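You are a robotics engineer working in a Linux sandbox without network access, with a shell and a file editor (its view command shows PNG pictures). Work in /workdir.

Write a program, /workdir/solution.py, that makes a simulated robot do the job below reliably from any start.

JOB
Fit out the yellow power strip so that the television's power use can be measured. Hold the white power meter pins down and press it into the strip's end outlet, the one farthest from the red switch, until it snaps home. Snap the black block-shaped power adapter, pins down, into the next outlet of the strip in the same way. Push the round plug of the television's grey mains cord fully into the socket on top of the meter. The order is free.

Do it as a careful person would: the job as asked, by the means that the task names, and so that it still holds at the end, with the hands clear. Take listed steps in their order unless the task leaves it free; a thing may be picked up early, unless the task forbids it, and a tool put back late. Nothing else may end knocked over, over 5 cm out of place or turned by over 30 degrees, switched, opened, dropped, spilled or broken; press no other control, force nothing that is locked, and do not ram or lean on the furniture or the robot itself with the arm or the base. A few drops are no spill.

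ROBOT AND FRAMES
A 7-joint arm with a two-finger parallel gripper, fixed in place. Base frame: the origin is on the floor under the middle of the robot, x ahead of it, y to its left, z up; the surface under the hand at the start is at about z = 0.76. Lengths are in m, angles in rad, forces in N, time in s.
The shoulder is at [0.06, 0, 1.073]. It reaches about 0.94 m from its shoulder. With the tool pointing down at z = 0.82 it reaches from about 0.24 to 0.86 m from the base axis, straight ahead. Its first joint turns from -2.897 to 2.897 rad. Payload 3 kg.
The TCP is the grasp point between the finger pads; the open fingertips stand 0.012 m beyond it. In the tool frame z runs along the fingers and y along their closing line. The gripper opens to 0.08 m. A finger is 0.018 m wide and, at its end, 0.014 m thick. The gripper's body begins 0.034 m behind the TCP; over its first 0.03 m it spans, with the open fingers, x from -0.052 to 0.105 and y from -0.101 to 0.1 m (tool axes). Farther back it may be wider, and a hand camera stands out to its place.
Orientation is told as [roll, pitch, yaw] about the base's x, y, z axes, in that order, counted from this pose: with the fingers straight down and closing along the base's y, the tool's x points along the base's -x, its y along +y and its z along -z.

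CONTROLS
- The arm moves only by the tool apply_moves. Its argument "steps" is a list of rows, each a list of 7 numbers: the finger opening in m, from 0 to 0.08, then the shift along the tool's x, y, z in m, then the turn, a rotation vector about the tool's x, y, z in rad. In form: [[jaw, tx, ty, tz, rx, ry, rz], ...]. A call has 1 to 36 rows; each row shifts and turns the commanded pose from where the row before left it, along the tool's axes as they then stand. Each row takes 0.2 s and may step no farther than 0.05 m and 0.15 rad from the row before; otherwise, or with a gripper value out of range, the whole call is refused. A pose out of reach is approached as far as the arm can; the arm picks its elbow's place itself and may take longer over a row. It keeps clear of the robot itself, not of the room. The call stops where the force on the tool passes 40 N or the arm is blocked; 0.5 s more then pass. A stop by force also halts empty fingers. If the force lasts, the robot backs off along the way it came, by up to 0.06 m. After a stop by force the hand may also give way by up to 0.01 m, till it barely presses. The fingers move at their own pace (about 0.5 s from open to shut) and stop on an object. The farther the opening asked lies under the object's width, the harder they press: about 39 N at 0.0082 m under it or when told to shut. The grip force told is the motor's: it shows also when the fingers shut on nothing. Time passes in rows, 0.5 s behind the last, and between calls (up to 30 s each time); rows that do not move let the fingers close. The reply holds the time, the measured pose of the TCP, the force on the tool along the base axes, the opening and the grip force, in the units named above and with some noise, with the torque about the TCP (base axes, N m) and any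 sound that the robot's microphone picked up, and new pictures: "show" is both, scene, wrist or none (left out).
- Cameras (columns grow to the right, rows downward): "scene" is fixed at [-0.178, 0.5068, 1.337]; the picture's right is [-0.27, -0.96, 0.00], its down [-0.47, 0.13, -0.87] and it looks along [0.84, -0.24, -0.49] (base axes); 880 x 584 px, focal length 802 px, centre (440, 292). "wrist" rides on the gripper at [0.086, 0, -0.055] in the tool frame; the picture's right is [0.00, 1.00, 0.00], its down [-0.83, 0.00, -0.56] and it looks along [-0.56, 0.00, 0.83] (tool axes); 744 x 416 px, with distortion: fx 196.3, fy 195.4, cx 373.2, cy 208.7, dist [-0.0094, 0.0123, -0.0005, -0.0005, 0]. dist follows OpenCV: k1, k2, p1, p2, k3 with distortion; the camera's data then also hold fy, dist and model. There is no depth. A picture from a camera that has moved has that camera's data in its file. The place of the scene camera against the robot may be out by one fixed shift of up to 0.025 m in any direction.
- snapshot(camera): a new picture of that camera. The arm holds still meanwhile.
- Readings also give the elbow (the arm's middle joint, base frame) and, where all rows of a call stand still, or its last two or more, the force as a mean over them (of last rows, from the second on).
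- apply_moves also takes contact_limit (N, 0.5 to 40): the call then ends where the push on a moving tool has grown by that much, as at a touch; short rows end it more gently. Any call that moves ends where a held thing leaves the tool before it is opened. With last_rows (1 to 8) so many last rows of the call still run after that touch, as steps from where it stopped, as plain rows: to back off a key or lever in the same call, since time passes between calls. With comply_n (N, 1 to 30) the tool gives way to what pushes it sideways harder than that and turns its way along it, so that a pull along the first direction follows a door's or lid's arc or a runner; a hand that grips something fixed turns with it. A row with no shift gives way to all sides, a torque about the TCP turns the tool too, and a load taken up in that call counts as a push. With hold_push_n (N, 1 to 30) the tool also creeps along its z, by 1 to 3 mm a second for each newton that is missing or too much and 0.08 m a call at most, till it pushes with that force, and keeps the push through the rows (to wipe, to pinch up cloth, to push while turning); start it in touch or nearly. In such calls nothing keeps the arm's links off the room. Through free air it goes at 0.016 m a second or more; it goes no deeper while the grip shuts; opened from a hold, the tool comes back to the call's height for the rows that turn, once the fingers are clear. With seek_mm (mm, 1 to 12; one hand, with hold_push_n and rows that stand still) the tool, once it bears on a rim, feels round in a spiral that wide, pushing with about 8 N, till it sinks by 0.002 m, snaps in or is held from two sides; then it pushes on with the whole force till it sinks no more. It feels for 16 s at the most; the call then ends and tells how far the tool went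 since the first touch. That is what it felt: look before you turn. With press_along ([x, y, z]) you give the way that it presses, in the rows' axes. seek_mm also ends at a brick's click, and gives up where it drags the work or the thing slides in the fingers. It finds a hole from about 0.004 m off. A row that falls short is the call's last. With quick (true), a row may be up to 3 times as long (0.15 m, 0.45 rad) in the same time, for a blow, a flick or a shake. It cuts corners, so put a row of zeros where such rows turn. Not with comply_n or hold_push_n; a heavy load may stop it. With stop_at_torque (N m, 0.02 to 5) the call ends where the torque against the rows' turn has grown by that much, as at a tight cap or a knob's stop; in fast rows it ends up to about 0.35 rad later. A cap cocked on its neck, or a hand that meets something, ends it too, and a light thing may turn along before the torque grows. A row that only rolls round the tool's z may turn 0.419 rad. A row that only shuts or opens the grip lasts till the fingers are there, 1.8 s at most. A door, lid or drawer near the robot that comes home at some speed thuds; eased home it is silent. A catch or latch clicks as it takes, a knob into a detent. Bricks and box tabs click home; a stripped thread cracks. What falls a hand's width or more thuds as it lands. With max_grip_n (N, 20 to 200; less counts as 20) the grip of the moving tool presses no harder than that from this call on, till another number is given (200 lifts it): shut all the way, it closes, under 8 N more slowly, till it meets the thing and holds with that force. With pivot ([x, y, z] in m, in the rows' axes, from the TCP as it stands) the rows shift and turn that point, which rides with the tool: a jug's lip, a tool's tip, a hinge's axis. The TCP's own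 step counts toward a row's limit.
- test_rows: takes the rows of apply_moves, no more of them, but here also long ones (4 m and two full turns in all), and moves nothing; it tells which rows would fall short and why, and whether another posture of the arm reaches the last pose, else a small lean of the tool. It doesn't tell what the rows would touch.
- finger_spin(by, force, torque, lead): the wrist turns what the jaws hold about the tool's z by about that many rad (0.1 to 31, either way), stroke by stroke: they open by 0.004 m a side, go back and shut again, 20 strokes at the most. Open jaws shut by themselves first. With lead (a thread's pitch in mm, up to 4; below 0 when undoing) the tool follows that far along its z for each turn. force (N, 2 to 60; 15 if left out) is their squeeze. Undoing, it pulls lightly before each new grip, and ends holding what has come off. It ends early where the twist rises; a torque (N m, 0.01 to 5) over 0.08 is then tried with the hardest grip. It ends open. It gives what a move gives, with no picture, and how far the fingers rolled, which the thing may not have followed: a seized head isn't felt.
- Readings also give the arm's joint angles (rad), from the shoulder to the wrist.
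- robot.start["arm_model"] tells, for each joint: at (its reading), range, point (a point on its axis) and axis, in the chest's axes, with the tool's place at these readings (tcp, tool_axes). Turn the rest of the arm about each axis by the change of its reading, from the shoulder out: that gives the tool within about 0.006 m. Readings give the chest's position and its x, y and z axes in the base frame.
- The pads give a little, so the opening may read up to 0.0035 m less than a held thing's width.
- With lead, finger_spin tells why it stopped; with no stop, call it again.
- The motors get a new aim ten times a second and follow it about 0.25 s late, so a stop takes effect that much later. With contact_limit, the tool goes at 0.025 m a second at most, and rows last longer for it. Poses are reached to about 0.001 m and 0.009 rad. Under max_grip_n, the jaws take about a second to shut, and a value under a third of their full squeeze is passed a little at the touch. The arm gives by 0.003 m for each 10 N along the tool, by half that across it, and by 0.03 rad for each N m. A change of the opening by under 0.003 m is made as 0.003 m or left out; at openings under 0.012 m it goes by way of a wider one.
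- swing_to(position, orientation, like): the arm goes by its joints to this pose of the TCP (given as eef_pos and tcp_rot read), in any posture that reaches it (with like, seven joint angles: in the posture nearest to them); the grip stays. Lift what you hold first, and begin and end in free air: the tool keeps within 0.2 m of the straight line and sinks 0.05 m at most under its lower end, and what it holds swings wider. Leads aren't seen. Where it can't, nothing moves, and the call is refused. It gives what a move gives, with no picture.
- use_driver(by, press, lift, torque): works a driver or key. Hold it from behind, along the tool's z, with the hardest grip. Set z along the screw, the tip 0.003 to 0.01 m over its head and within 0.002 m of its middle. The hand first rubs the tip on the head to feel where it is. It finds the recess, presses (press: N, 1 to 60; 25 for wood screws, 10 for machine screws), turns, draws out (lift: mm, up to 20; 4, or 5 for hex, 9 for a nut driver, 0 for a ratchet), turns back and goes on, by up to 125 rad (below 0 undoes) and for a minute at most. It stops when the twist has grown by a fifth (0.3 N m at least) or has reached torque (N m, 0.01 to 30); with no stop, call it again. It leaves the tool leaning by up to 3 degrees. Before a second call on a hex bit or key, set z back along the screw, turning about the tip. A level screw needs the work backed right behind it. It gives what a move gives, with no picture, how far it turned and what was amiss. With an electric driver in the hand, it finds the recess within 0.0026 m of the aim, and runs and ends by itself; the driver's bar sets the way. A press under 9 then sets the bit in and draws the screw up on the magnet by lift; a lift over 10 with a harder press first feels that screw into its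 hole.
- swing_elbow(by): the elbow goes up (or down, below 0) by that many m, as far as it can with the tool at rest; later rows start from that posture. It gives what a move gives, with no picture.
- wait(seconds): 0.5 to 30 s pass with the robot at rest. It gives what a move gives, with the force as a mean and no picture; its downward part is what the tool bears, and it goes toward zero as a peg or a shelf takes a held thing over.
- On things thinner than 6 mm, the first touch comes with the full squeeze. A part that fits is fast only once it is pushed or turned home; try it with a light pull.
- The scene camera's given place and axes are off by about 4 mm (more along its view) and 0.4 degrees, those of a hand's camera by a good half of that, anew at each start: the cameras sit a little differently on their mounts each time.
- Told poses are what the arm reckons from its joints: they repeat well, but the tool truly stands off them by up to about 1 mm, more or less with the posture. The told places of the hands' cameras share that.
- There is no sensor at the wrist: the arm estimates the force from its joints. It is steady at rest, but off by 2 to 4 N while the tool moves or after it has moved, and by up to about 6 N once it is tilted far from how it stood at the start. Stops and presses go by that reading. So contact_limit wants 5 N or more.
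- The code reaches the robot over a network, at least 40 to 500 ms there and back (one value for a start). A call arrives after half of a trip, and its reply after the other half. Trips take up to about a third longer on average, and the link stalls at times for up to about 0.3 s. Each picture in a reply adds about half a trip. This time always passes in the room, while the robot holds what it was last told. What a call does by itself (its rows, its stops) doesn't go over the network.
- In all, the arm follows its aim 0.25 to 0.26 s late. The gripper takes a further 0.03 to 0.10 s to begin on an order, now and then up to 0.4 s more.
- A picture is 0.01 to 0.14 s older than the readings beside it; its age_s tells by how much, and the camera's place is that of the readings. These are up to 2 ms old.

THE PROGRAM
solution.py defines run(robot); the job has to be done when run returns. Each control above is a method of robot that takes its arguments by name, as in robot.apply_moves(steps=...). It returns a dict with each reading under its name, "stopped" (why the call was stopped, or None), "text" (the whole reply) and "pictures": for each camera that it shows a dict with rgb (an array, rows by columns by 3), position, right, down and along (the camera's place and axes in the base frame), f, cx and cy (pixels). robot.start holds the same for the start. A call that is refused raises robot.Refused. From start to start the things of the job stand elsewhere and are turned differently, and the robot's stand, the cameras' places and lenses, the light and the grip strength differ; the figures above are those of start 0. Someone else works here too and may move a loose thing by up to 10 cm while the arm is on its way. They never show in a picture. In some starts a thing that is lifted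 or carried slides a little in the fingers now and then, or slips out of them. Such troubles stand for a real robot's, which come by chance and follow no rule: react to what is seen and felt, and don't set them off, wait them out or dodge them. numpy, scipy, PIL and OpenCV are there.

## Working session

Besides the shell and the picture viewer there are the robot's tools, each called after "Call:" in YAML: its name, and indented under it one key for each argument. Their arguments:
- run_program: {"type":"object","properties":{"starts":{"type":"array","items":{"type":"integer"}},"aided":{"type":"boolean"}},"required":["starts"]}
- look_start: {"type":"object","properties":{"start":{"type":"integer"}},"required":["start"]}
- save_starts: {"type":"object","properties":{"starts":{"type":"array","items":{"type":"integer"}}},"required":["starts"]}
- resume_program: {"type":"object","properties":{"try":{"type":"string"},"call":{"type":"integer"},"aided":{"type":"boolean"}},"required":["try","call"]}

Start 0 reads:
time_s: 0.0
eef_pos: [0.4084, 0.2884, 1.0955]
tcp_rot: [0.002, -0.002, -0.002]
force: [0.0, 0.0, 0.0]
torque: [0.0, 0.0, 0.0]
opening: 0.0799
grasp_force: 0.2
joint angles: [0.668, -0.307, 0.019, 2.339, 0.007, 1.108, 0.686]
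elbow: [0.046, -0.0091, 1.3989]
chest position: [0.0, 0.0001, 1.0731]
chest axes: [[1.0, 0.0004, 0.0], [-0.0004, 1.0, 0.0], [0.0, 0.0, 1.0]]
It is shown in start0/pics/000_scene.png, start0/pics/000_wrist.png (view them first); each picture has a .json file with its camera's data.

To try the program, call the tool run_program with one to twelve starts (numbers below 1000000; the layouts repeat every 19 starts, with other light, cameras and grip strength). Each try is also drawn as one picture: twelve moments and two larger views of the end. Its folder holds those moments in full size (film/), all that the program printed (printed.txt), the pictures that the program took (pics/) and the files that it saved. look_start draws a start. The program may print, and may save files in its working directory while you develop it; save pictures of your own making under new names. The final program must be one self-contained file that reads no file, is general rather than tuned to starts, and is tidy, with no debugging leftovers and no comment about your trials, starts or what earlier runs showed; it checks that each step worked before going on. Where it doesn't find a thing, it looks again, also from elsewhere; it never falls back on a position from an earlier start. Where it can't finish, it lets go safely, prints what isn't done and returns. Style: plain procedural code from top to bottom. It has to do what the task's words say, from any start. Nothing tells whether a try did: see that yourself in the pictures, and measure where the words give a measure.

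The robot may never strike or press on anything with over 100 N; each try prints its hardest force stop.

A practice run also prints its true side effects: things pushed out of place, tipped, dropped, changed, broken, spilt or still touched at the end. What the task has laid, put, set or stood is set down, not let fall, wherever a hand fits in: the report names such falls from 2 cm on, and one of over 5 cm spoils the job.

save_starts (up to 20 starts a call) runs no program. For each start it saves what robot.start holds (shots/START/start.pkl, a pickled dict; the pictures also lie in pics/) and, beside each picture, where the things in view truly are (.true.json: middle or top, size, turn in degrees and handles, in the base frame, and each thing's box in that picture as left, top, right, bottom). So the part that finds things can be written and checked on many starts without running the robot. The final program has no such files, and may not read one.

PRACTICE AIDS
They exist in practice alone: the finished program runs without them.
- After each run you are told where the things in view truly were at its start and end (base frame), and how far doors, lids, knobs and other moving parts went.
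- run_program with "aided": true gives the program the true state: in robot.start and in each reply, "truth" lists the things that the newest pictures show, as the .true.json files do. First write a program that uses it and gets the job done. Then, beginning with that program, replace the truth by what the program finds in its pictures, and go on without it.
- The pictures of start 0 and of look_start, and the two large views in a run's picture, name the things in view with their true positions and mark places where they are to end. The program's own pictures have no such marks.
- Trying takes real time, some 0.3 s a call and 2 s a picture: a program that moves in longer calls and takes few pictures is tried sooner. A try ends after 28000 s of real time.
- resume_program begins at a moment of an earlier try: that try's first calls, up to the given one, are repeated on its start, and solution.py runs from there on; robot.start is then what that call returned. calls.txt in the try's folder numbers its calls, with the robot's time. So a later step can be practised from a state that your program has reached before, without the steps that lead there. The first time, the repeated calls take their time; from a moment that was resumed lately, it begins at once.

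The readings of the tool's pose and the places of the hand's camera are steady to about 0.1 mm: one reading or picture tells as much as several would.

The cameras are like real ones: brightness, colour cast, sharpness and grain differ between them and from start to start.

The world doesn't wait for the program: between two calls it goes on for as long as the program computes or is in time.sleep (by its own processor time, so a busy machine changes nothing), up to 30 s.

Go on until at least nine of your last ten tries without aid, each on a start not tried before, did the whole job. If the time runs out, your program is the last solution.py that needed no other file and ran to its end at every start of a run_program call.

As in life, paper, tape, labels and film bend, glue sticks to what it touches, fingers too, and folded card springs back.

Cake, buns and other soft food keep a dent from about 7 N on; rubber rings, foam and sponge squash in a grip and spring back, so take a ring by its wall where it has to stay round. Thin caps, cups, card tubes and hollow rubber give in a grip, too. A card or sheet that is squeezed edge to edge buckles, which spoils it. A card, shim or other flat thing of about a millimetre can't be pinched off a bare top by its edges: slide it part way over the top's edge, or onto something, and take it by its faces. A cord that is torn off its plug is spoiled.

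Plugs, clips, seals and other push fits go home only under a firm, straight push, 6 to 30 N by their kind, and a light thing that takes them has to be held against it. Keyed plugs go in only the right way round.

```bash
cd /workdir; ls -laR . | head -50; cat start0/pics/*.json; nproc; free -g; python3 -c "import cv2, scipy, numpy; print(cv2.__version__, scipy.__version__, numpy.__version__)"; pip list 2>/dev/null
```

```text
.:
total 16
drwxr-xr-x  4 agent agent 4096 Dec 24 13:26 .
drwxr-xr-x 22 root  root  4096 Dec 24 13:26 ..
drwxr-xr-x  2 agent agent 4096 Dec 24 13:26 pics
drwxr-xr-x  3 agent agent 4096 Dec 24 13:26 start0

./pics:
total 8
drwxr-xr-x 2 agent agent 4096 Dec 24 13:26 .
drwxr-xr-x 4 agent agent 4096 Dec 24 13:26 ..

./start0:
total 12
drwxr-xr-x 3 agent agent 4096 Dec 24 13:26 .
drwxr-xr-x 4 agent agent 4096 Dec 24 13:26 ..
drwxr-xr-x 2 agent agent 4096 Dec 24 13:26 pics

./start0/pics:
total 1236
drwxr-xr-x 2 agent agent   4096 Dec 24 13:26 .
drwxr-xr-x 3 agent agent   4096 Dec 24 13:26 ..
-rw-r--r-- 1 agent agent    196 Jan  1  1970 000_scene.json
-rw-r--r-- 1 agent agent 764611 Jan  1  1970 000_scene.png
-rw-r--r-- 1 agent agent    274 Jan  1  1970 000_wrist.json
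-rw-r--r-- 1 agent agent 480649 Jan  1  1970 000_wrist.png
{"position": [-0.178, 0.5068, 1.337], "right": [-0.2728, -0.9621, 0.0], "down": [-0.4725, 0.134, -0.8711], "along": [0.838, -0.2376, -0.4912], "f": 802.3, "cx": 440.0, "cy": 292.0, "age_s": 0.039}{"position": [0.3233, 0.2883, 1.1501], "right": [0.001, 1.0, 0.0012], "down": [0.8258, -0.0016, 0.5639], "along": [0.5639, 0.0004, -0.8258], "f": 196.3, "cx": 373.2, "cy": 208.7, "fy": 195.4, "dist": [-0.0094, 0.0123, -0.0005, -0.0005, 0], "model": "radial", "age_s": 0.039}2
               total        used        free      shared  buff/cache   available
Mem:               3           0           3           0           0           3
Swap:              0           0           0
4.12.0 1.16.1 2.3.5
```

View /workdir/start0/pics/000_scene.png

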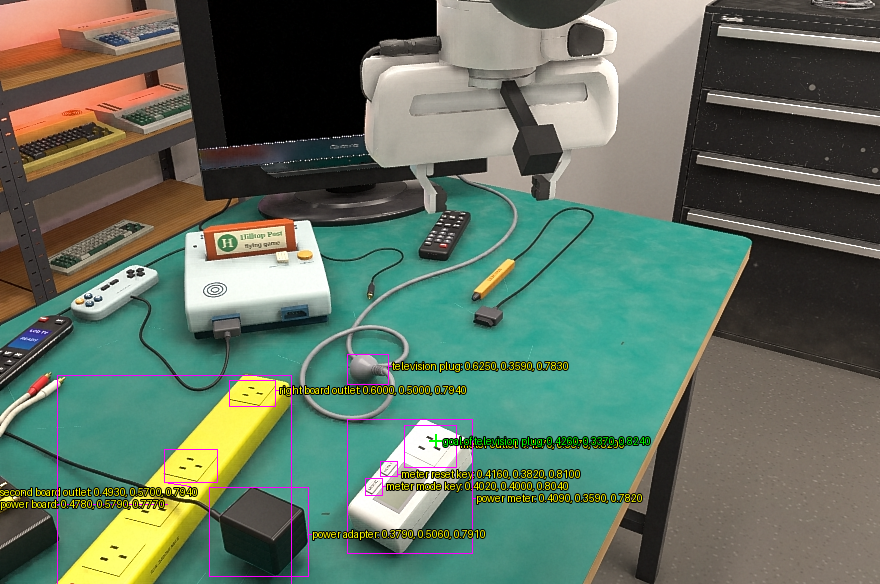

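View /workdir/start0/pics/000_wrist.png

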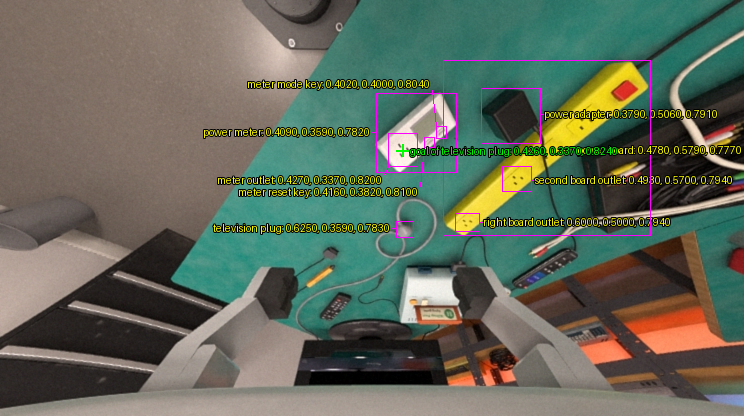

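Call:
save_starts:
  starts: [0,1,2,3,4,5,6,7,8,9,10,11,12,13,14,15,16,17,18]

```text
shots/0: start.pkl, pics/000_scene.true.json, pics/000_wrist.true.json
shots/1: start.pkl, pics/000_scene.true.json, pics/000_wrist.true.json
shots/2: start.pkl, pics/000_scene.true.json, pics/000_wrist.true.json
shots/3: start.pkl, pics/000_scene.true.json, pics/000_wrist.true.json
shots/4: start.pkl, pics/000_scene.true.json, pics/000_wrist.true.json
shots/5: start.pkl, pics/000_scene.true.json, pics/000_wrist.true.json
shots/6: start.pkl, pics/000_scene.true.json, pics/000_wrist.true.json
shots/7: start.pkl, pics/000_scene.true.json, pics/000_wrist.true.json
shots/8: start.pkl, pics/000_scene.true.json, pics/000_wrist.true.json
shots/9: start.pkl, pics/000_scene.true.json, pics/000_wrist.true.json
shots/10: start.pkl, pics/000_scene.true.json, pics/000_wrist.true.json
shots/11: start.pkl, pics/000_scene.true.json, pics/000_wrist.true.json
shots/12: start.pkl, pics/000_scene.true.json, pics/000_wrist.true.json
shots/13: start.pkl, pics/000_scene.true.json, pics/000_wrist.true.json
shots/14: start.pkl, pics/000_scene.true.json, pics/000_wrist.true.json
shots/15: start.pkl, pics/000_scene.true.json, pics/000_wrist.true.json
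shots/16: start.pkl, pics/000_scene.true.json, pics/000_wrist.true.json
shots/17: start.pkl, pics/000_scene.true.json, pics/000_wrist.true.json
shots/18: start.pkl, pics/000_scene.true.json, pics/000_wrist.true.json
```

```bash
cd /workdir; ls shots/0 shots/0/pics; cat shots/0/pics/*.true.json; python3 -c "
import pickle
s=pickle.load(open('shots/0/start.pkl','rb'))
for k,v in s.items():
    if k=='pictures':
        for c,p in v.items():
            print(c,{a:(b if a!='rgb' else b.shape) for a,b in p.items()})
    else: print(k,':',v)
"
```

```text
shots/0:
pics
start.pkl

shots/0/pics:
000_scene.json
000_scene.png
000_scene.true.json
000_wrist.json
000_wrist.png
000_wrist.true.json
{"time_s": 0.0, "things": [{"name": "second board outlet", "centre": [0.493, 0.57, 0.794], "size": [0.038, 0.038, 0.003], "yaw": -33.0, "tilt": 0, "foot_top_z": [0.792, 0.795], "box": [164, 449, 217, 482]}, {"name": "right board outlet", "centre": [0.6, 0.5, 0.794], "size": [0.038, 0.038, 0.003], "yaw": -33.0, "tilt": 0, "foot_top_z": [0.792, 0.795], "box": [229, 380, 275, 406]}, {"name": "television plug", "centre": [0.625, 0.359, 0.783], "size": [0.037, 0.037, 0.066], "yaw": 152.0, "tilt": 66, "foot_top_z": [0.747, 0.82], "box": [347, 354, 388, 384]}, {"name": "meter outlet", "centre": [0.427, 0.337, 0.82], "size": [0.038, 0.038, 0.003], "yaw": -52.0, "tilt": 14, "foot_top_z": [0.813, 0.826], "box": [404, 425, 456, 467]}, {"name": "meter reset key", "centre": [0.416, 0.382, 0.81], "moves": "slides", "axis": [0.15, -0.19, -0.97], "now": -0.0, "shut_open": [0.0, 0.001], "box": [380, 461, 397, 476]}, {"name": "meter mode key", "centre": [0.402, 0.4, 0.804], "moves": "slides", "axis": [0.15, -0.19, -0.97], "now": -0.0, "shut_open": [0.0, 0.001], "box": [365, 478, 382, 495]}, {"name": "power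 meter", "centre": [0.409, 0.359, 0.782], "size": [0.127, 0.06, 0.059], "yaw": -52.0, "tilt": 14, "foot_top_z": [0.738, 0.826], "box": [347, 419, 472, 553]}, {"name": "power adapter", "centre": [0.379, 0.506, 0.791], "size": [0.048, 0.064, 0.062], "yaw": -45.0, "tilt": 0, "foot_top_z": [0.76, 0.822], "box": [209, 487, 308, 576]}, {"name": "power board", "centre": [0.478, 0.579, 0.777], "size": [0.36, 0.062, 0.034], "yaw": -33.0, "tilt": 0, "foot_top_z": [0.76, 0.794], "box": [57, 375, 291, 584]}]}{"time_s": 0.0, "things": [{"name": "second board outlet", "centre": [0.493, 0.57, 0.794], "size": [0.038, 0.038, 0.003], "yaw": -33.0, "tilt": 0, "foot_top_z": [0.792, 0.795], "box": [502, 166, 531, 191]}, {"name": "right board outlet", "centre": [0.6, 0.5, 0.794], "size": [0.038, 0.038, 0.003], "yaw": -33.0, "tilt": 0, "foot_top_z": [0.792, 0.795], "box": [455, 213, 479, 231]}, {"name": "television plug", "centre": [0.625, 0.359, 0.783], "size": [0.037, 0.037, 0.066], "yaw": 152.0, "tilt": 66, "foot_top_z": [0.747, 0.82], "box": [396, 221, 413, 237]}, {"name": "meter outlet", "centre": [0.427, 0.337, 0.82], "size": [0.038, 0.038, 0.003], "yaw": -52.0, "tilt": 14, "foot_top_z": [0.813, 0.826], "box": [388, 133, 417, 166]}, {"name": "meter reset key", "centre": [0.416, 0.382, 0.81], "moves": "slides", "axis": [0.15, -0.19, -0.97], "now": -0.0, "shut_open": [0.0, 0.001], "box": [424, 137, 434, 147]}, {"name": "meter mode key", "centre": [0.402, 0.4, 0.804], "moves": "slides", "axis": [0.15, -0.19, -0.97], "now": -0.0, "shut_open": [0.0, 0.001], "box": [436, 126, 446, 138]}, {"name": "power meter", "centre": [0.409, 0.359, 0.782], "size": [0.127, 0.06, 0.059], "yaw": -52.0, "tilt": 14, "foot_top_z": [0.738, 0.826], "box": [376, 93, 456, 172]}, {"name": "power adapter", "centre": [0.379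, 0.506, 0.791], "size": [0.048, 0.064, 0.062], "yaw": -45.0, "tilt": 0, "foot_top_z": [0.76, 0.822], "box": [481, 88, 540, 143]}, {"name": "power board", "centre": [0.478, 0.579, 0.777], "size": [0.36, 0.062, 0.034], "yaw": -33.0, "tilt": 0, "foot_top_z": [0.76, 0.794], "box": [443, 60, 650, 235]}]}stopped : None
text : time_s: 0.0
eef_pos: [0.4084, 0.2884, 1.0955]
tcp_rot: [0.002, -0.002, -0.002]
force: [0.0, 0.0, 0.0]
torque: [0.0, 0.0, 0.0]
opening: 0.0799
grasp_force: 0.2
joint angles: [0.668, -0.307, 0.019, 2.339, 0.007, 1.108, 0.686]
elbow: [0.046, -0.0091, 1.3989]
chest position: [0.0, 0.0001, 1.0731]
chest axes: [[1.0, 0.0004, 0.0], [-0.0004, 1.0, 0.0], [0.0, 0.0, 1.0]]
time_s : 0.0
eef_pos : [0.4084, 0.2884, 1.0955]
tcp_rot : [0.002, -0.002, -0.002]
force : [0.0, 0.0, 0.0]
torque : [0.0, 0.0, 0.0]
opening : 0.0799
grasp_force : 0.2
joint angles : [0.668, -0.307, 0.019, 2.339, 0.007, 1.108, 0.686]
elbow : [0.046, -0.0091, 1.3989]
chest position : [0.0, 0.0001, 1.0731]
chest axes : [[1.0, 0.0004, 0.0], [-0.0004, 1.0, 0.0], [0.0, 0.0, 1.0]]
scene {'position': array([-0.178 ,  0.5068,  1.337 ]), 'right': array([-0.2728, -0.9621,  0.    ]), 'down': array([-0.4725,  0.134 , -0.8711]), 'along': array([ 0.838 , -0.2376, -0.4912]), 'f': 802.3, 'cx': 440.0, 'cy': 292.0, 'age_s': 0.039, 'rgb': (584, 880, 3)}
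wrist {'position': array([0.3233, 0.2883, 1.1501]), 'right': array([0.001 , 1.    , 0.0012]), 'down': array([ 0.8258, -0.0016,  0.5639]), 'along': array([ 5.639e-01,  4.000e-04, -8.258e-01]), 'f': 196.3, 'cx': 373.2, 'cy': 208.7, 'fy': 195.4, 'dist': array([-0.0094,  0.0123, -0.0005, -0.0005,  0.    ]), 'model': 'radial', 'age_s': 0.039, 'rgb': (416, 744, 3)}
arm_model : {'at': [0.66933, -0.30735, 0.01972, 2.33839, 0.00768, 1.10828, 0.68609], 'range': [[-2.86234, 2.86234], [-1.72788, 1.72788], [-2.86234, 2.86234], [0.10472, 3.03687], [-2.86234, 2.86234], [-0.57596, 3.12414], [-3.64774, 2.07694]], 'point': [[0.06, 0.0, 0.0], [0.06, 0.0, 0.0], [-0.015, -0.0593, 0.3012], [0.0457, -0.0093, 0.3261], [0.3401, 0.2321, 0.2295], [0.3401, 0.2321, 0.2295], [0.4084, 0.2879, 0.1227]], 'axis': [[0.0, 0.0, 1.0], [-0.6204, 0.7843, 0.0], [-0.2373, -0.1877, 0.9531], [-0.6351, 0.7724, -0.006], [0.6937, 0.5669, -0.4442], [-0.6324, 0.7746, 0.0008], [0.0011, 0.002, -1.0]], 'slides': [False, False, False, False, False, False, False], 'tcp': [0.4085, 0.2881, 0.0227], 'tool_axes': [[-1.0, 0.0014, -0.0011], [0.0014, 1.0, 0.002], [0.0011, 0.002, -1.0]]}
```

```bash
cd /workdir; python3 -c "
import pickle, json
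for i in range(19):
    s=pickle.load(open(f'shots/{i}/start.pkl','rb'))
    T={}
    for c in ['scene','wrist']:
        for t in json.load(open(f'shots/{i}/pics/000_{c}.true.json'))['things']:
            T.setdefault(t['name'],t).setdefault('in',[]).append(c[0])
    print(i, s['eef_pos'], s['tcp_rot'], s['pictures']['scene']['position'], s['pictures']['scene']['f'], s['pictures']['wrist']['f'], s['pictures']['wrist']['rgb'].shape)
    for n in sorted(T):
        t=T[n]
        if 'key' in n: continue
        print('    ',n, t['centre'], t.get('size'), t.get('yaw'), t.get('tilt'), t.get('foot_top_z'), t['in'])
"
mkdir -p v; python3 -c "
import cv2, numpy as np
for cam in ['scene','wrist']:
  for k in range(4):
    ims=[]
    for i in range(k*6,k*6+6):
        im=cv2.imread(f'shots/{min(i,18)}/pics/000_{cam}.png'); cv2.putText(im,str(i),(10,30),0,1,(0,0,255),2); ims.append(im)
    cv2.imwrite(f'v/{cam}{k}.jpg', np.vstack([np.hstack(ims[j:j+2]) for j in (0,2,4)]))
"
```

```text
0 [0.4084, 0.2884, 1.0955] [0.002, -0.002, -0.002] [-0.178   0.5068  1.337 ] 802.3 196.3 (416, 744, 3)
     meter outlet [0.427, 0.337, 0.82] [0.038, 0.038, 0.003] -52.0 14 [0.813, 0.826] ['s', 'w']
     power adapter [0.379, 0.506, 0.791] [0.048, 0.064, 0.062] -45.0 0 [0.76, 0.822] ['s', 'w']
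     power board [0.478, 0.579, 0.777] [0.36, 0.062, 0.034] -33.0 0 [0.76, 0.794] ['s', 'w']
     power meter [0.409, 0.359, 0.782] [0.127, 0.06, 0.059] -52.0 14 [0.738, 0.826] ['s', 'w']
     right board outlet [0.6, 0.5, 0.794] [0.038, 0.038, 0.003] -33.0 0 [0.792, 0.795] ['s', 'w']
     second board outlet [0.493, 0.57, 0.794] [0.038, 0.038, 0.003] -33.0 0 [0.792, 0.795] ['s', 'w']
     television plug [0.625, 0.359, 0.783] [0.037, 0.037, 0.066] 152.0 66 [0.747, 0.82] ['s', 'w']
1 [0.4884, 0.2061, 1.121] [0.0, 0.0, 0.0] [0.9241 0.5129 1.4483] 754.0 196.3 (416, 744, 3)
     light pen plug [0.732, 0.168, 0.767] [0.034, 0.014, 0.044] 45.0 90 [0.76, 0.774] ['s', 'w']
     meter outlet [0.427, 0.336, 0.82] [0.038, 0.038, 0.003] -52.0 14 [0.813, 0.826] ['s', 'w']
     power meter [0.409, 0.359, 0.782] [0.127, 0.06, 0.059] -52.0 14 [0.738, 0.826] ['s', 'w']
     right board outlet [0.6, 0.5, 0.794] [0.038, 0.038, 0.003] -33.0 0 [0.792, 0.795] ['s', 'w']
     second board outlet [0.493, 0.57, 0.794] [0.038, 0.038, 0.003] -33.0 0 [0.792, 0.795] ['s', 'w']
     television plug [0.587, 0.216, 0.786] [0.037, 0.037, 0.066] -72.0 52 [0.745, 0.826] ['s', 'w']
2 [0.33, 0.3558, 1.0874] [0.0, 0.003, 0.0] [0.1183 0.6613 1.4798] 802.3 196.3 (416, 744, 3)
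     meter outlet [0.498, 0.336, 0.82] [0.038, 0.038, 0.003] -52.0 14 [0.813, 0.826] ['s', 'w']
     power adapter [0.45, 0.506, 0.791] [0.048, 0.064, 0.062] -45.0 0 [0.76, 0.822] ['s', 'w']
     power board [0.549, 0.579, 0.777] [0.36, 0.062, 0.034] -33.0 0 [0.76, 0.794] ['s', 'w']
     power board switch [0.418, 0.664, 0.796] None None None None ['s', 'w']
     power meter [0.48, 0.359, 0.782] [0.127, 0.06, 0.059] -52.0 14 [0.738, 0.826] ['s', 'w']
     right board outlet [0.671, 0.5, 0.794] [0.038, 0.038, 0.003] -33.0 0 [0.792, 0.795] ['s', 'w']
     second board outlet [0.564, 0.57, 0.794] [0.038, 0.038, 0.003] -33.0 0 [0.792, 0.795] ['s', 'w']
     television plug [0.629, 0.297, 0.793] [0.037, 0.037, 0.066] -51.0 0 [0.76, 0.826] ['s', 'w']
3 [0.3859, 0.2543, 1.1104] [0.0, -0.002, -0.002] [0.0467 0.5851 1.5662] 802.3 196.3 (416, 744, 3)
     meter outlet [0.427, 0.337, 0.82] [0.038, 0.038, 0.003] -52.0 14 [0.813, 0.826] ['s', 'w']
     power adapter [0.379, 0.506, 0.791] [0.048, 0.064, 0.062] -45.0 0 [0.76, 0.822] ['s', 'w']
     power meter [0.409, 0.359, 0.782] [0.127, 0.06, 0.059] -52.0 14 [0.738, 0.826] ['s', 'w']
     right board outlet [0.6, 0.5, 0.794] [0.038, 0.038, 0.003] -33.0 0 [0.792, 0.795] ['s', 'w']
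     second board outlet [0.493, 0.57, 0.794] [0.038, 0.038, 0.003] -33.0 0 [0.792, 0.795] ['s', 'w']
     television plug [0.774, 0.25, 0.793] [0.037, 0.037, 0.066] 108.0 0 [0.76, 0.826] ['s', 'w']
4 [0.3687, 0.3153, 1.0635] [0.0, 0.0, 0.0] [0.0523 0.6754 1.3874] 802.3 196.3 (416, 744, 3)
     meter outlet [0.498, 0.336, 0.82] [0.038, 0.038, 0.003] -52.0 14 [0.813, 0.826] ['s', 'w']
     power adapter [0.45, 0.506, 0.791] [0.048, 0.064, 0.062] -45.0 0 [0.76, 0.822] ['s', 'w']
     power board [0.549, 0.579, 0.777] [0.36, 0.062, 0.034] -33.0 0 [0.76, 0.794] ['s', 'w']
     power board switch [0.418, 0.664, 0.796] None None None None ['s', 'w']
     power meter [0.48, 0.359, 0.782] [0.127, 0.06, 0.059] -52.0 14 [0.738, 0.826] ['s', 'w']
     right board outlet [0.671, 0.5, 0.794] [0.038, 0.038, 0.003] -33.0 0 [0.792, 0.795] ['s', 'w']
     second board outlet [0.564, 0.57, 0.794] [0.038, 0.038, 0.003] -33.0 0 [0.792, 0.795] ['s', 'w']
     television plug [0.636, 0.24, 0.784] [0.037, 0.037, 0.066] -172.0 63 [0.748, 0.821] ['s', 'w']
5 [0.4494, 0.1341, 1.0521] [0.0, 0.0, 0.0] [0.9594 0.0996 1.444 ] 701.0 196.3 (416, 744, 3)
     light pen plug [0.767, 0.203, 0.767] [0.034, 0.014, 0.044] 45.0 90 [0.76, 0.774] ['s', 'w']
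     meter outlet [0.462, 0.372, 0.82] [0.038, 0.038, 0.003] -52.0 14 [0.813, 0.826] ['s', 'w']
     power meter [0.445, 0.394, 0.782] [0.127, 0.06, 0.059] -52.0 14 [0.738, 0.826] ['s', 'w']
     right board outlet [0.636, 0.536, 0.794] [0.038, 0.038, 0.003] -33.0 0 [0.792, 0.795] ['s', 'w']
     second board outlet [0.528, 0.605, 0.794] [0.038, 0.038, 0.003] -33.0 0 [0.792, 0.795] ['s', 'w']
     television plug [0.695, 0.335, 0.794] [0.037, 0.037, 0.066] 168.0 14 [0.757, 0.83] ['s', 'w']
6 [0.2854, 0.4776, 1.0521] [0.002, 0.0, 0.0] [ 0.8221 -0.0035  1.3802] 786.7 196.3 (416, 744, 3)
     coiled av lead [0.409, 0.773, 0.806] [0.187, 0.08, 0.016] -53.0 0 [0.798, 0.814] ['s', 'w']
     meter outlet [0.391, 0.301, 0.82] [0.038, 0.038, 0.003] -52.0 14 [0.813, 0.826] ['s', 'w']
     power adapter [0.343, 0.471, 0.791] [0.048, 0.064, 0.062] -45.0 0 [0.76, 0.822] ['s', 'w']
     power board [0.443, 0.544, 0.777] [0.36, 0.062, 0.034] -33.0 0 [0.76, 0.794] ['s', 'w']
     power board switch [0.312, 0.628, 0.796] None None None None ['s', 'w']
     power meter [0.374, 0.323, 0.782] [0.127, 0.06, 0.059] -52.0 14 [0.738, 0.826] ['s', 'w']
     right board outlet [0.565, 0.465, 0.794] [0.038, 0.038, 0.003] -33.0 0 [0.792, 0.795] ['s', 'w']
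     second board outlet [0.457, 0.535, 0.794] [0.038, 0.038, 0.003] -33.0 0 [0.792, 0.795] ['s', 'w']
     television plug [0.54, 0.331, 0.783] [0.037, 0.037, 0.066] 62.0 67 [0.746, 0.82] ['s', 'w']
7 [0.1272, 0.4853, 1.1171] [0.0, 0.0, 0.002] [0.3181 0.9759 1.4262] 802.3 196.3 (416, 744, 3)
     meter outlet [0.427, 0.337, 0.82] [0.038, 0.038, 0.003] -52.0 14 [0.813, 0.826] ['s', 'w']
     power adapter [0.379, 0.506, 0.791] [0.048, 0.064, 0.062] -45.0 0 [0.76, 0.822] ['s', 'w']
     power board switch [0.347, 0.664, 0.796] None None None None ['s', 'w']
     power meter [0.409, 0.359, 0.782] [0.127, 0.06, 0.059] -52.0 14 [0.738, 0.826] ['s', 'w']
     right board outlet [0.6, 0.5, 0.794] [0.038, 0.038, 0.003] -33.0 0 [0.792, 0.795] ['s', 'w']
     second board outlet [0.493, 0.57, 0.794] [0.038, 0.038, 0.003] -33.0 0 [0.792, 0.795] ['s', 'w']
     television plug [0.601, 0.347, 0.783] [0.037, 0.037, 0.066] 63.0 67 [0.746, 0.82] ['s', 'w']
8 [0.3584, 0.1299, 1.0589] [-0.002, -0.002, 0.002] [0.0886 0.8125 1.4135] 802.3 196.3 (416, 744, 3)
     meter outlet [0.427, 0.337, 0.82] [0.038, 0.038, 0.003] -52.0 14 [0.813, 0.826] ['s', 'w']
     power meter [0.409, 0.359, 0.782] [0.127, 0.06, 0.059] -52.0 14 [0.738, 0.826] ['s', 'w']
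     right board outlet [0.6, 0.5, 0.794] [0.038, 0.038, 0.003] -33.0 0 [0.792, 0.795] ['s', 'w']
     second board outlet [0.493, 0.57, 0.794] [0.038, 0.038, 0.003] -33.0 0 [0.792, 0.795] ['s', 'w']
     television plug [0.745, 0.271, 0.793] [0.037, 0.037, 0.066] 78.0 0 [0.76, 0.826] ['s', 'w']
9 [0.5361, 0.0361, 1.1361] [0.0, 0.0, 0.0] [1.0296 0.4153 1.4286] 685.5 196.3 (416, 744, 3)
     light pen plug [0.767, 0.132, 0.767] [0.034, 0.014, 0.044] 45.0 90 [0.76, 0.774] ['s', 'w']
     meter outlet [0.462, 0.301, 0.82] [0.038, 0.038, 0.003] -52.0 14 [0.813, 0.826] ['s', 'w']
     right board outlet [0.636, 0.465, 0.794] [0.038, 0.038, 0.003] -33.0 0 [0.792, 0.795] ['s', 'w']
     second board outlet [0.528, 0.535, 0.794] [0.038, 0.038, 0.003] -33.0 0 [0.792, 0.795] ['s', 'w']
     television plug [0.664, 0.383, 0.793] [0.037, 0.037, 0.066] -105.0 0 [0.76, 0.826] ['s', 'w']
10 [0.0364, 0.408, 1.0688] [0.0, 0.0, 0.002] [0.7673 0.0955 1.4387] 765.7 196.3 (416, 744, 3)
     dust brush [-0.071, 0.707, 0.778] [0.12, 0.04, 0.036] -31.0 0 [0.76, 0.796] ['s', 'w']
     meter outlet [0.396, 0.302, 0.82] [0.038, 0.038, 0.003] -50.0 14 [0.813, 0.826] ['s', 'w']
     power adapter [0.344, 0.471, 0.791] [0.048, 0.064, 0.062] -45.0 0 [0.76, 0.822] ['s', 'w']
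     power board switch [0.312, 0.628, 0.796] None None None None ['s', 'w']
     power meter [0.378, 0.323, 0.782] [0.127, 0.06, 0.059] -50.0 14 [0.738, 0.826] ['s', 'w']
     right board outlet [0.565, 0.465, 0.794] [0.038, 0.038, 0.003] -33.0 0 [0.792, 0.795] ['s', 'w']
     second board outlet [0.458, 0.535, 0.794] [0.038, 0.038, 0.003] -33.0 0 [0.792, 0.795] ['s', 'w']
     television plug [0.474, 0.344, 0.793] [0.037, 0.037, 0.066] -153.0 0 [0.76, 0.826] ['s', 'w']
11 [0.3302, 0.2906, 1.1085] [-0.002, 0.0, 0.004] [ 0.5996 -0.1721  1.396 ] 771.9 196.3 (416, 744, 3)
     meter outlet [0.427, 0.336, 0.82] [0.038, 0.038, 0.003] -52.0 14 [0.813, 0.826] ['s', 'w']
     power adapter [0.379, 0.506, 0.791] [0.048, 0.064, 0.062] -45.0 0 [0.76, 0.822] ['s', 'w']
     power meter [0.409, 0.359, 0.782] [0.127, 0.06, 0.059] -52.0 14 [0.738, 0.826] ['s', 'w']
     right board outlet [0.6, 0.5, 0.794] [0.038, 0.038, 0.003] -33.0 0 [0.792, 0.795] ['s', 'w']
     second board outlet [0.493, 0.57, 0.794] [0.038, 0.038, 0.003] -33.0 0 [0.792, 0.795] ['s', 'w']
     television plug [0.497, 0.233, 0.793] [0.037, 0.037, 0.066] -105.0 0 [0.76, 0.826] ['s', 'w']
12 [0.2512, 0.4471, 1.0512] [0.0, 0.0, -0.002] [0.4936 0.8859 1.4005] 700.1 196.3 (416, 744, 3)
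     meter outlet [0.427, 0.336, 0.82] [0.038, 0.038, 0.003] -52.0 14 [0.813, 0.826] ['s', 'w']
     power adapter [0.379, 0.506, 0.791] [0.048, 0.064, 0.062] -45.0 0 [0.76, 0.822] ['s', 'w']
     power board [0.479, 0.579, 0.777] [0.36, 0.062, 0.034] -33.0 0 [0.76, 0.794] ['s', 'w']
     power board switch [0.348, 0.664, 0.796] None None None None ['s', 'w']
     power meter [0.409, 0.359, 0.782] [0.127, 0.06, 0.059] -52.0 14 [0.738, 0.826] ['s', 'w']
     right board outlet [0.6, 0.5, 0.794] [0.038, 0.038, 0.003] -33.0 0 [0.792, 0.795] ['s', 'w']
     second board outlet [0.493, 0.57, 0.794] [0.038, 0.038, 0.003] -33.0 0 [0.792, 0.795] ['s', 'w']
     television plug [0.507, 0.196, 0.793] [0.037, 0.037, 0.066] 96.0 1 [0.76, 0.826] ['s', 'w']
13 [0.4593, 0.2856, 1.055] [0.0, 0.0, 0.002] [0.072  0.6673 1.4854] 802.3 196.3 (416, 744, 3)
     light pen plug [0.732, 0.168, 0.767] [0.034, 0.014, 0.044] 45.0 90 [0.76, 0.774] ['s', 'w']
     meter outlet [0.427, 0.337, 0.82] [0.038, 0.038, 0.003] -52.0 14 [0.813, 0.826] ['s', 'w']
     power adapter [0.379, 0.506, 0.791] [0.048, 0.064, 0.062] -45.0 0 [0.76, 0.822] ['s', 'w']
     power board [0.478, 0.579, 0.777] [0.36, 0.062, 0.034] -33.0 0 [0.76, 0.794] ['s', 'w']
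     power meter [0.409, 0.359, 0.782] [0.127, 0.06, 0.059] -52.0 14 [0.738, 0.826] ['s', 'w']
     right board outlet [0.6, 0.5, 0.794] [0.038, 0.038, 0.003] -33.0 0 [0.792, 0.795] ['s', 'w']
     second board outlet [0.493, 0.57, 0.794] [0.038, 0.038, 0.003] -33.0 0 [0.792, 0.795] ['s', 'w']
     television plug [0.533, 0.294, 0.786] [0.037, 0.037, 0.066] 165.0 56 [0.749, 0.824] ['s', 'w']
14 [0.3656, 0.3193, 1.0843] [0.0, 0.0, 0.0] [0.0366 0.73   1.3766] 802.3 196.3 (416, 744, 3)
     meter outlet [0.462, 0.372, 0.82] [0.038, 0.038, 0.003] -52.0 14 [0.813, 0.826] ['s', 'w']
     power adapter [0.414, 0.542, 0.791] [0.048, 0.064, 0.062] -45.0 0 [0.76, 0.822] ['s', 'w']
     power meter [0.445, 0.394, 0.782] [0.127, 0.06, 0.059] -52.0 14 [0.738, 0.826] ['s', 'w']
     right board outlet [0.636, 0.536, 0.794] [0.038, 0.038, 0.003] -33.0 0 [0.792, 0.795] ['s', 'w']
     second board outlet [0.528, 0.605, 0.794] [0.038, 0.038, 0.003] -33.0 0 [0.792, 0.795] ['s', 'w']
     television plug [0.675, 0.225, 0.793] [0.037, 0.037, 0.066] 122.0 0 [0.76, 0.826] ['s', 'w']
15 [0.4068, -0.0525, 1.1256] [0.0, 0.0, 0.0] [0.9357 0.1005 1.5361] 802.3 196.3 (416, 744, 3)
     meter outlet [0.427, 0.266, 0.82] [0.038, 0.038, 0.003] -52.0 14 [0.813, 0.826] ['s', 'w']
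     right board outlet [0.6, 0.43, 0.794] [0.038, 0.038, 0.003] -33.0 0 [0.792, 0.795] ['s', 'w']
     second board outlet [0.493, 0.499, 0.794] [0.038, 0.038, 0.003] -33.0 0 [0.792, 0.795] ['s', 'w']
     television plug [0.456, 0.128, 0.793] [0.037, 0.037, 0.066] 58.0 0 [0.76, 0.826] ['s', 'w']
16 [0.1968, 0.4265, 1.1243] [0.0, 0.0, 0.0] [ 0.4842 -0.0948  1.52  ] 802.3 196.3 (416, 744, 3)
     meter outlet [0.435, 0.272, 0.82] [0.038, 0.038, 0.003] -49.0 14 [0.813, 0.826] ['s', 'w']
     power adapter [0.379, 0.436, 0.791] [0.048, 0.064, 0.062] -45.0 0 [0.76, 0.822] ['s', 'w']
     power board switch [0.347, 0.593, 0.796] None None None None ['s', 'w']
     power meter [0.417, 0.293, 0.782] [0.127, 0.06, 0.059] -49.0 14 [0.738, 0.826] ['s', 'w']
     right board outlet [0.6, 0.43, 0.794] [0.038, 0.038, 0.003] -33.0 0 [0.792, 0.795] ['s', 'w']
     second board outlet [0.493, 0.499, 0.794] [0.038, 0.038, 0.003] -33.0 0 [0.792, 0.795] ['s', 'w']
     television plug [0.508, 0.326, 0.793] [0.037, 0.037, 0.066] -162.0 0 [0.76, 0.826] ['s', 'w']
17 [0.2882, 0.4801, 1.1261] [0.002, 0.0, 0.0] [ 0.6556 -0.2364  1.3985] 641.4 196.3 (416, 744, 3)
     coiled av lead [0.444, 0.737, 0.806] [0.187, 0.08, 0.016] -53.0 0 [0.798, 0.814] ['s', 'w']
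     meter outlet [0.427, 0.266, 0.82] [0.038, 0.038, 0.003] -52.0 14 [0.813, 0.826] ['s', 'w']
     power adapter [0.379, 0.436, 0.791] [0.048, 0.064, 0.062] -45.0 0 [0.76, 0.822] ['s', 'w']
     power board [0.479, 0.508, 0.777] [0.36, 0.062, 0.034] -33.0 0 [0.76, 0.794] ['s', 'w']
     power board switch [0.348, 0.593, 0.796] None None None None ['s', 'w']
     power meter [0.409, 0.288, 0.782] [0.127, 0.06, 0.059] -52.0 14 [0.738, 0.826] ['s', 'w']
     right board outlet [0.6, 0.429, 0.794] [0.038, 0.038, 0.003] -33.0 0 [0.792, 0.795] ['s', 'w']
     second board outlet [0.493, 0.499, 0.794] [0.038, 0.038, 0.003] -33.0 0 [0.792, 0.795] ['s', 'w']
     television plug [0.508, 0.087, 0.789] [0.037, 0.037, 0.066] -91.0 42 [0.748, 0.831] ['s', 'w']
18 [0.4, 0.0068, 1.1098] [0.0, 0.002, 0.0] [0.844  0.8951 1.385 ] 721.0 196.3 (416, 744, 3)
     meter outlet [0.427, 0.407, 0.82] [0.038, 0.038, 0.003] -52.0 14 [0.813, 0.826] ['s', 'w']
     right board outlet [0.6, 0.571, 0.794] [0.038, 0.038, 0.003] -33.0 0 [0.792, 0.795] ['s', 'w']
     second board outlet [0.493, 0.641, 0.794] [0.038, 0.038, 0.003] -33.0 0 [0.792, 0.795] ['s', 'w']
     television plug [0.548, 0.289, 0.793] [0.037, 0.037, 0.066] 141.0 0 [0.76, 0.826] ['s', 'w']
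```

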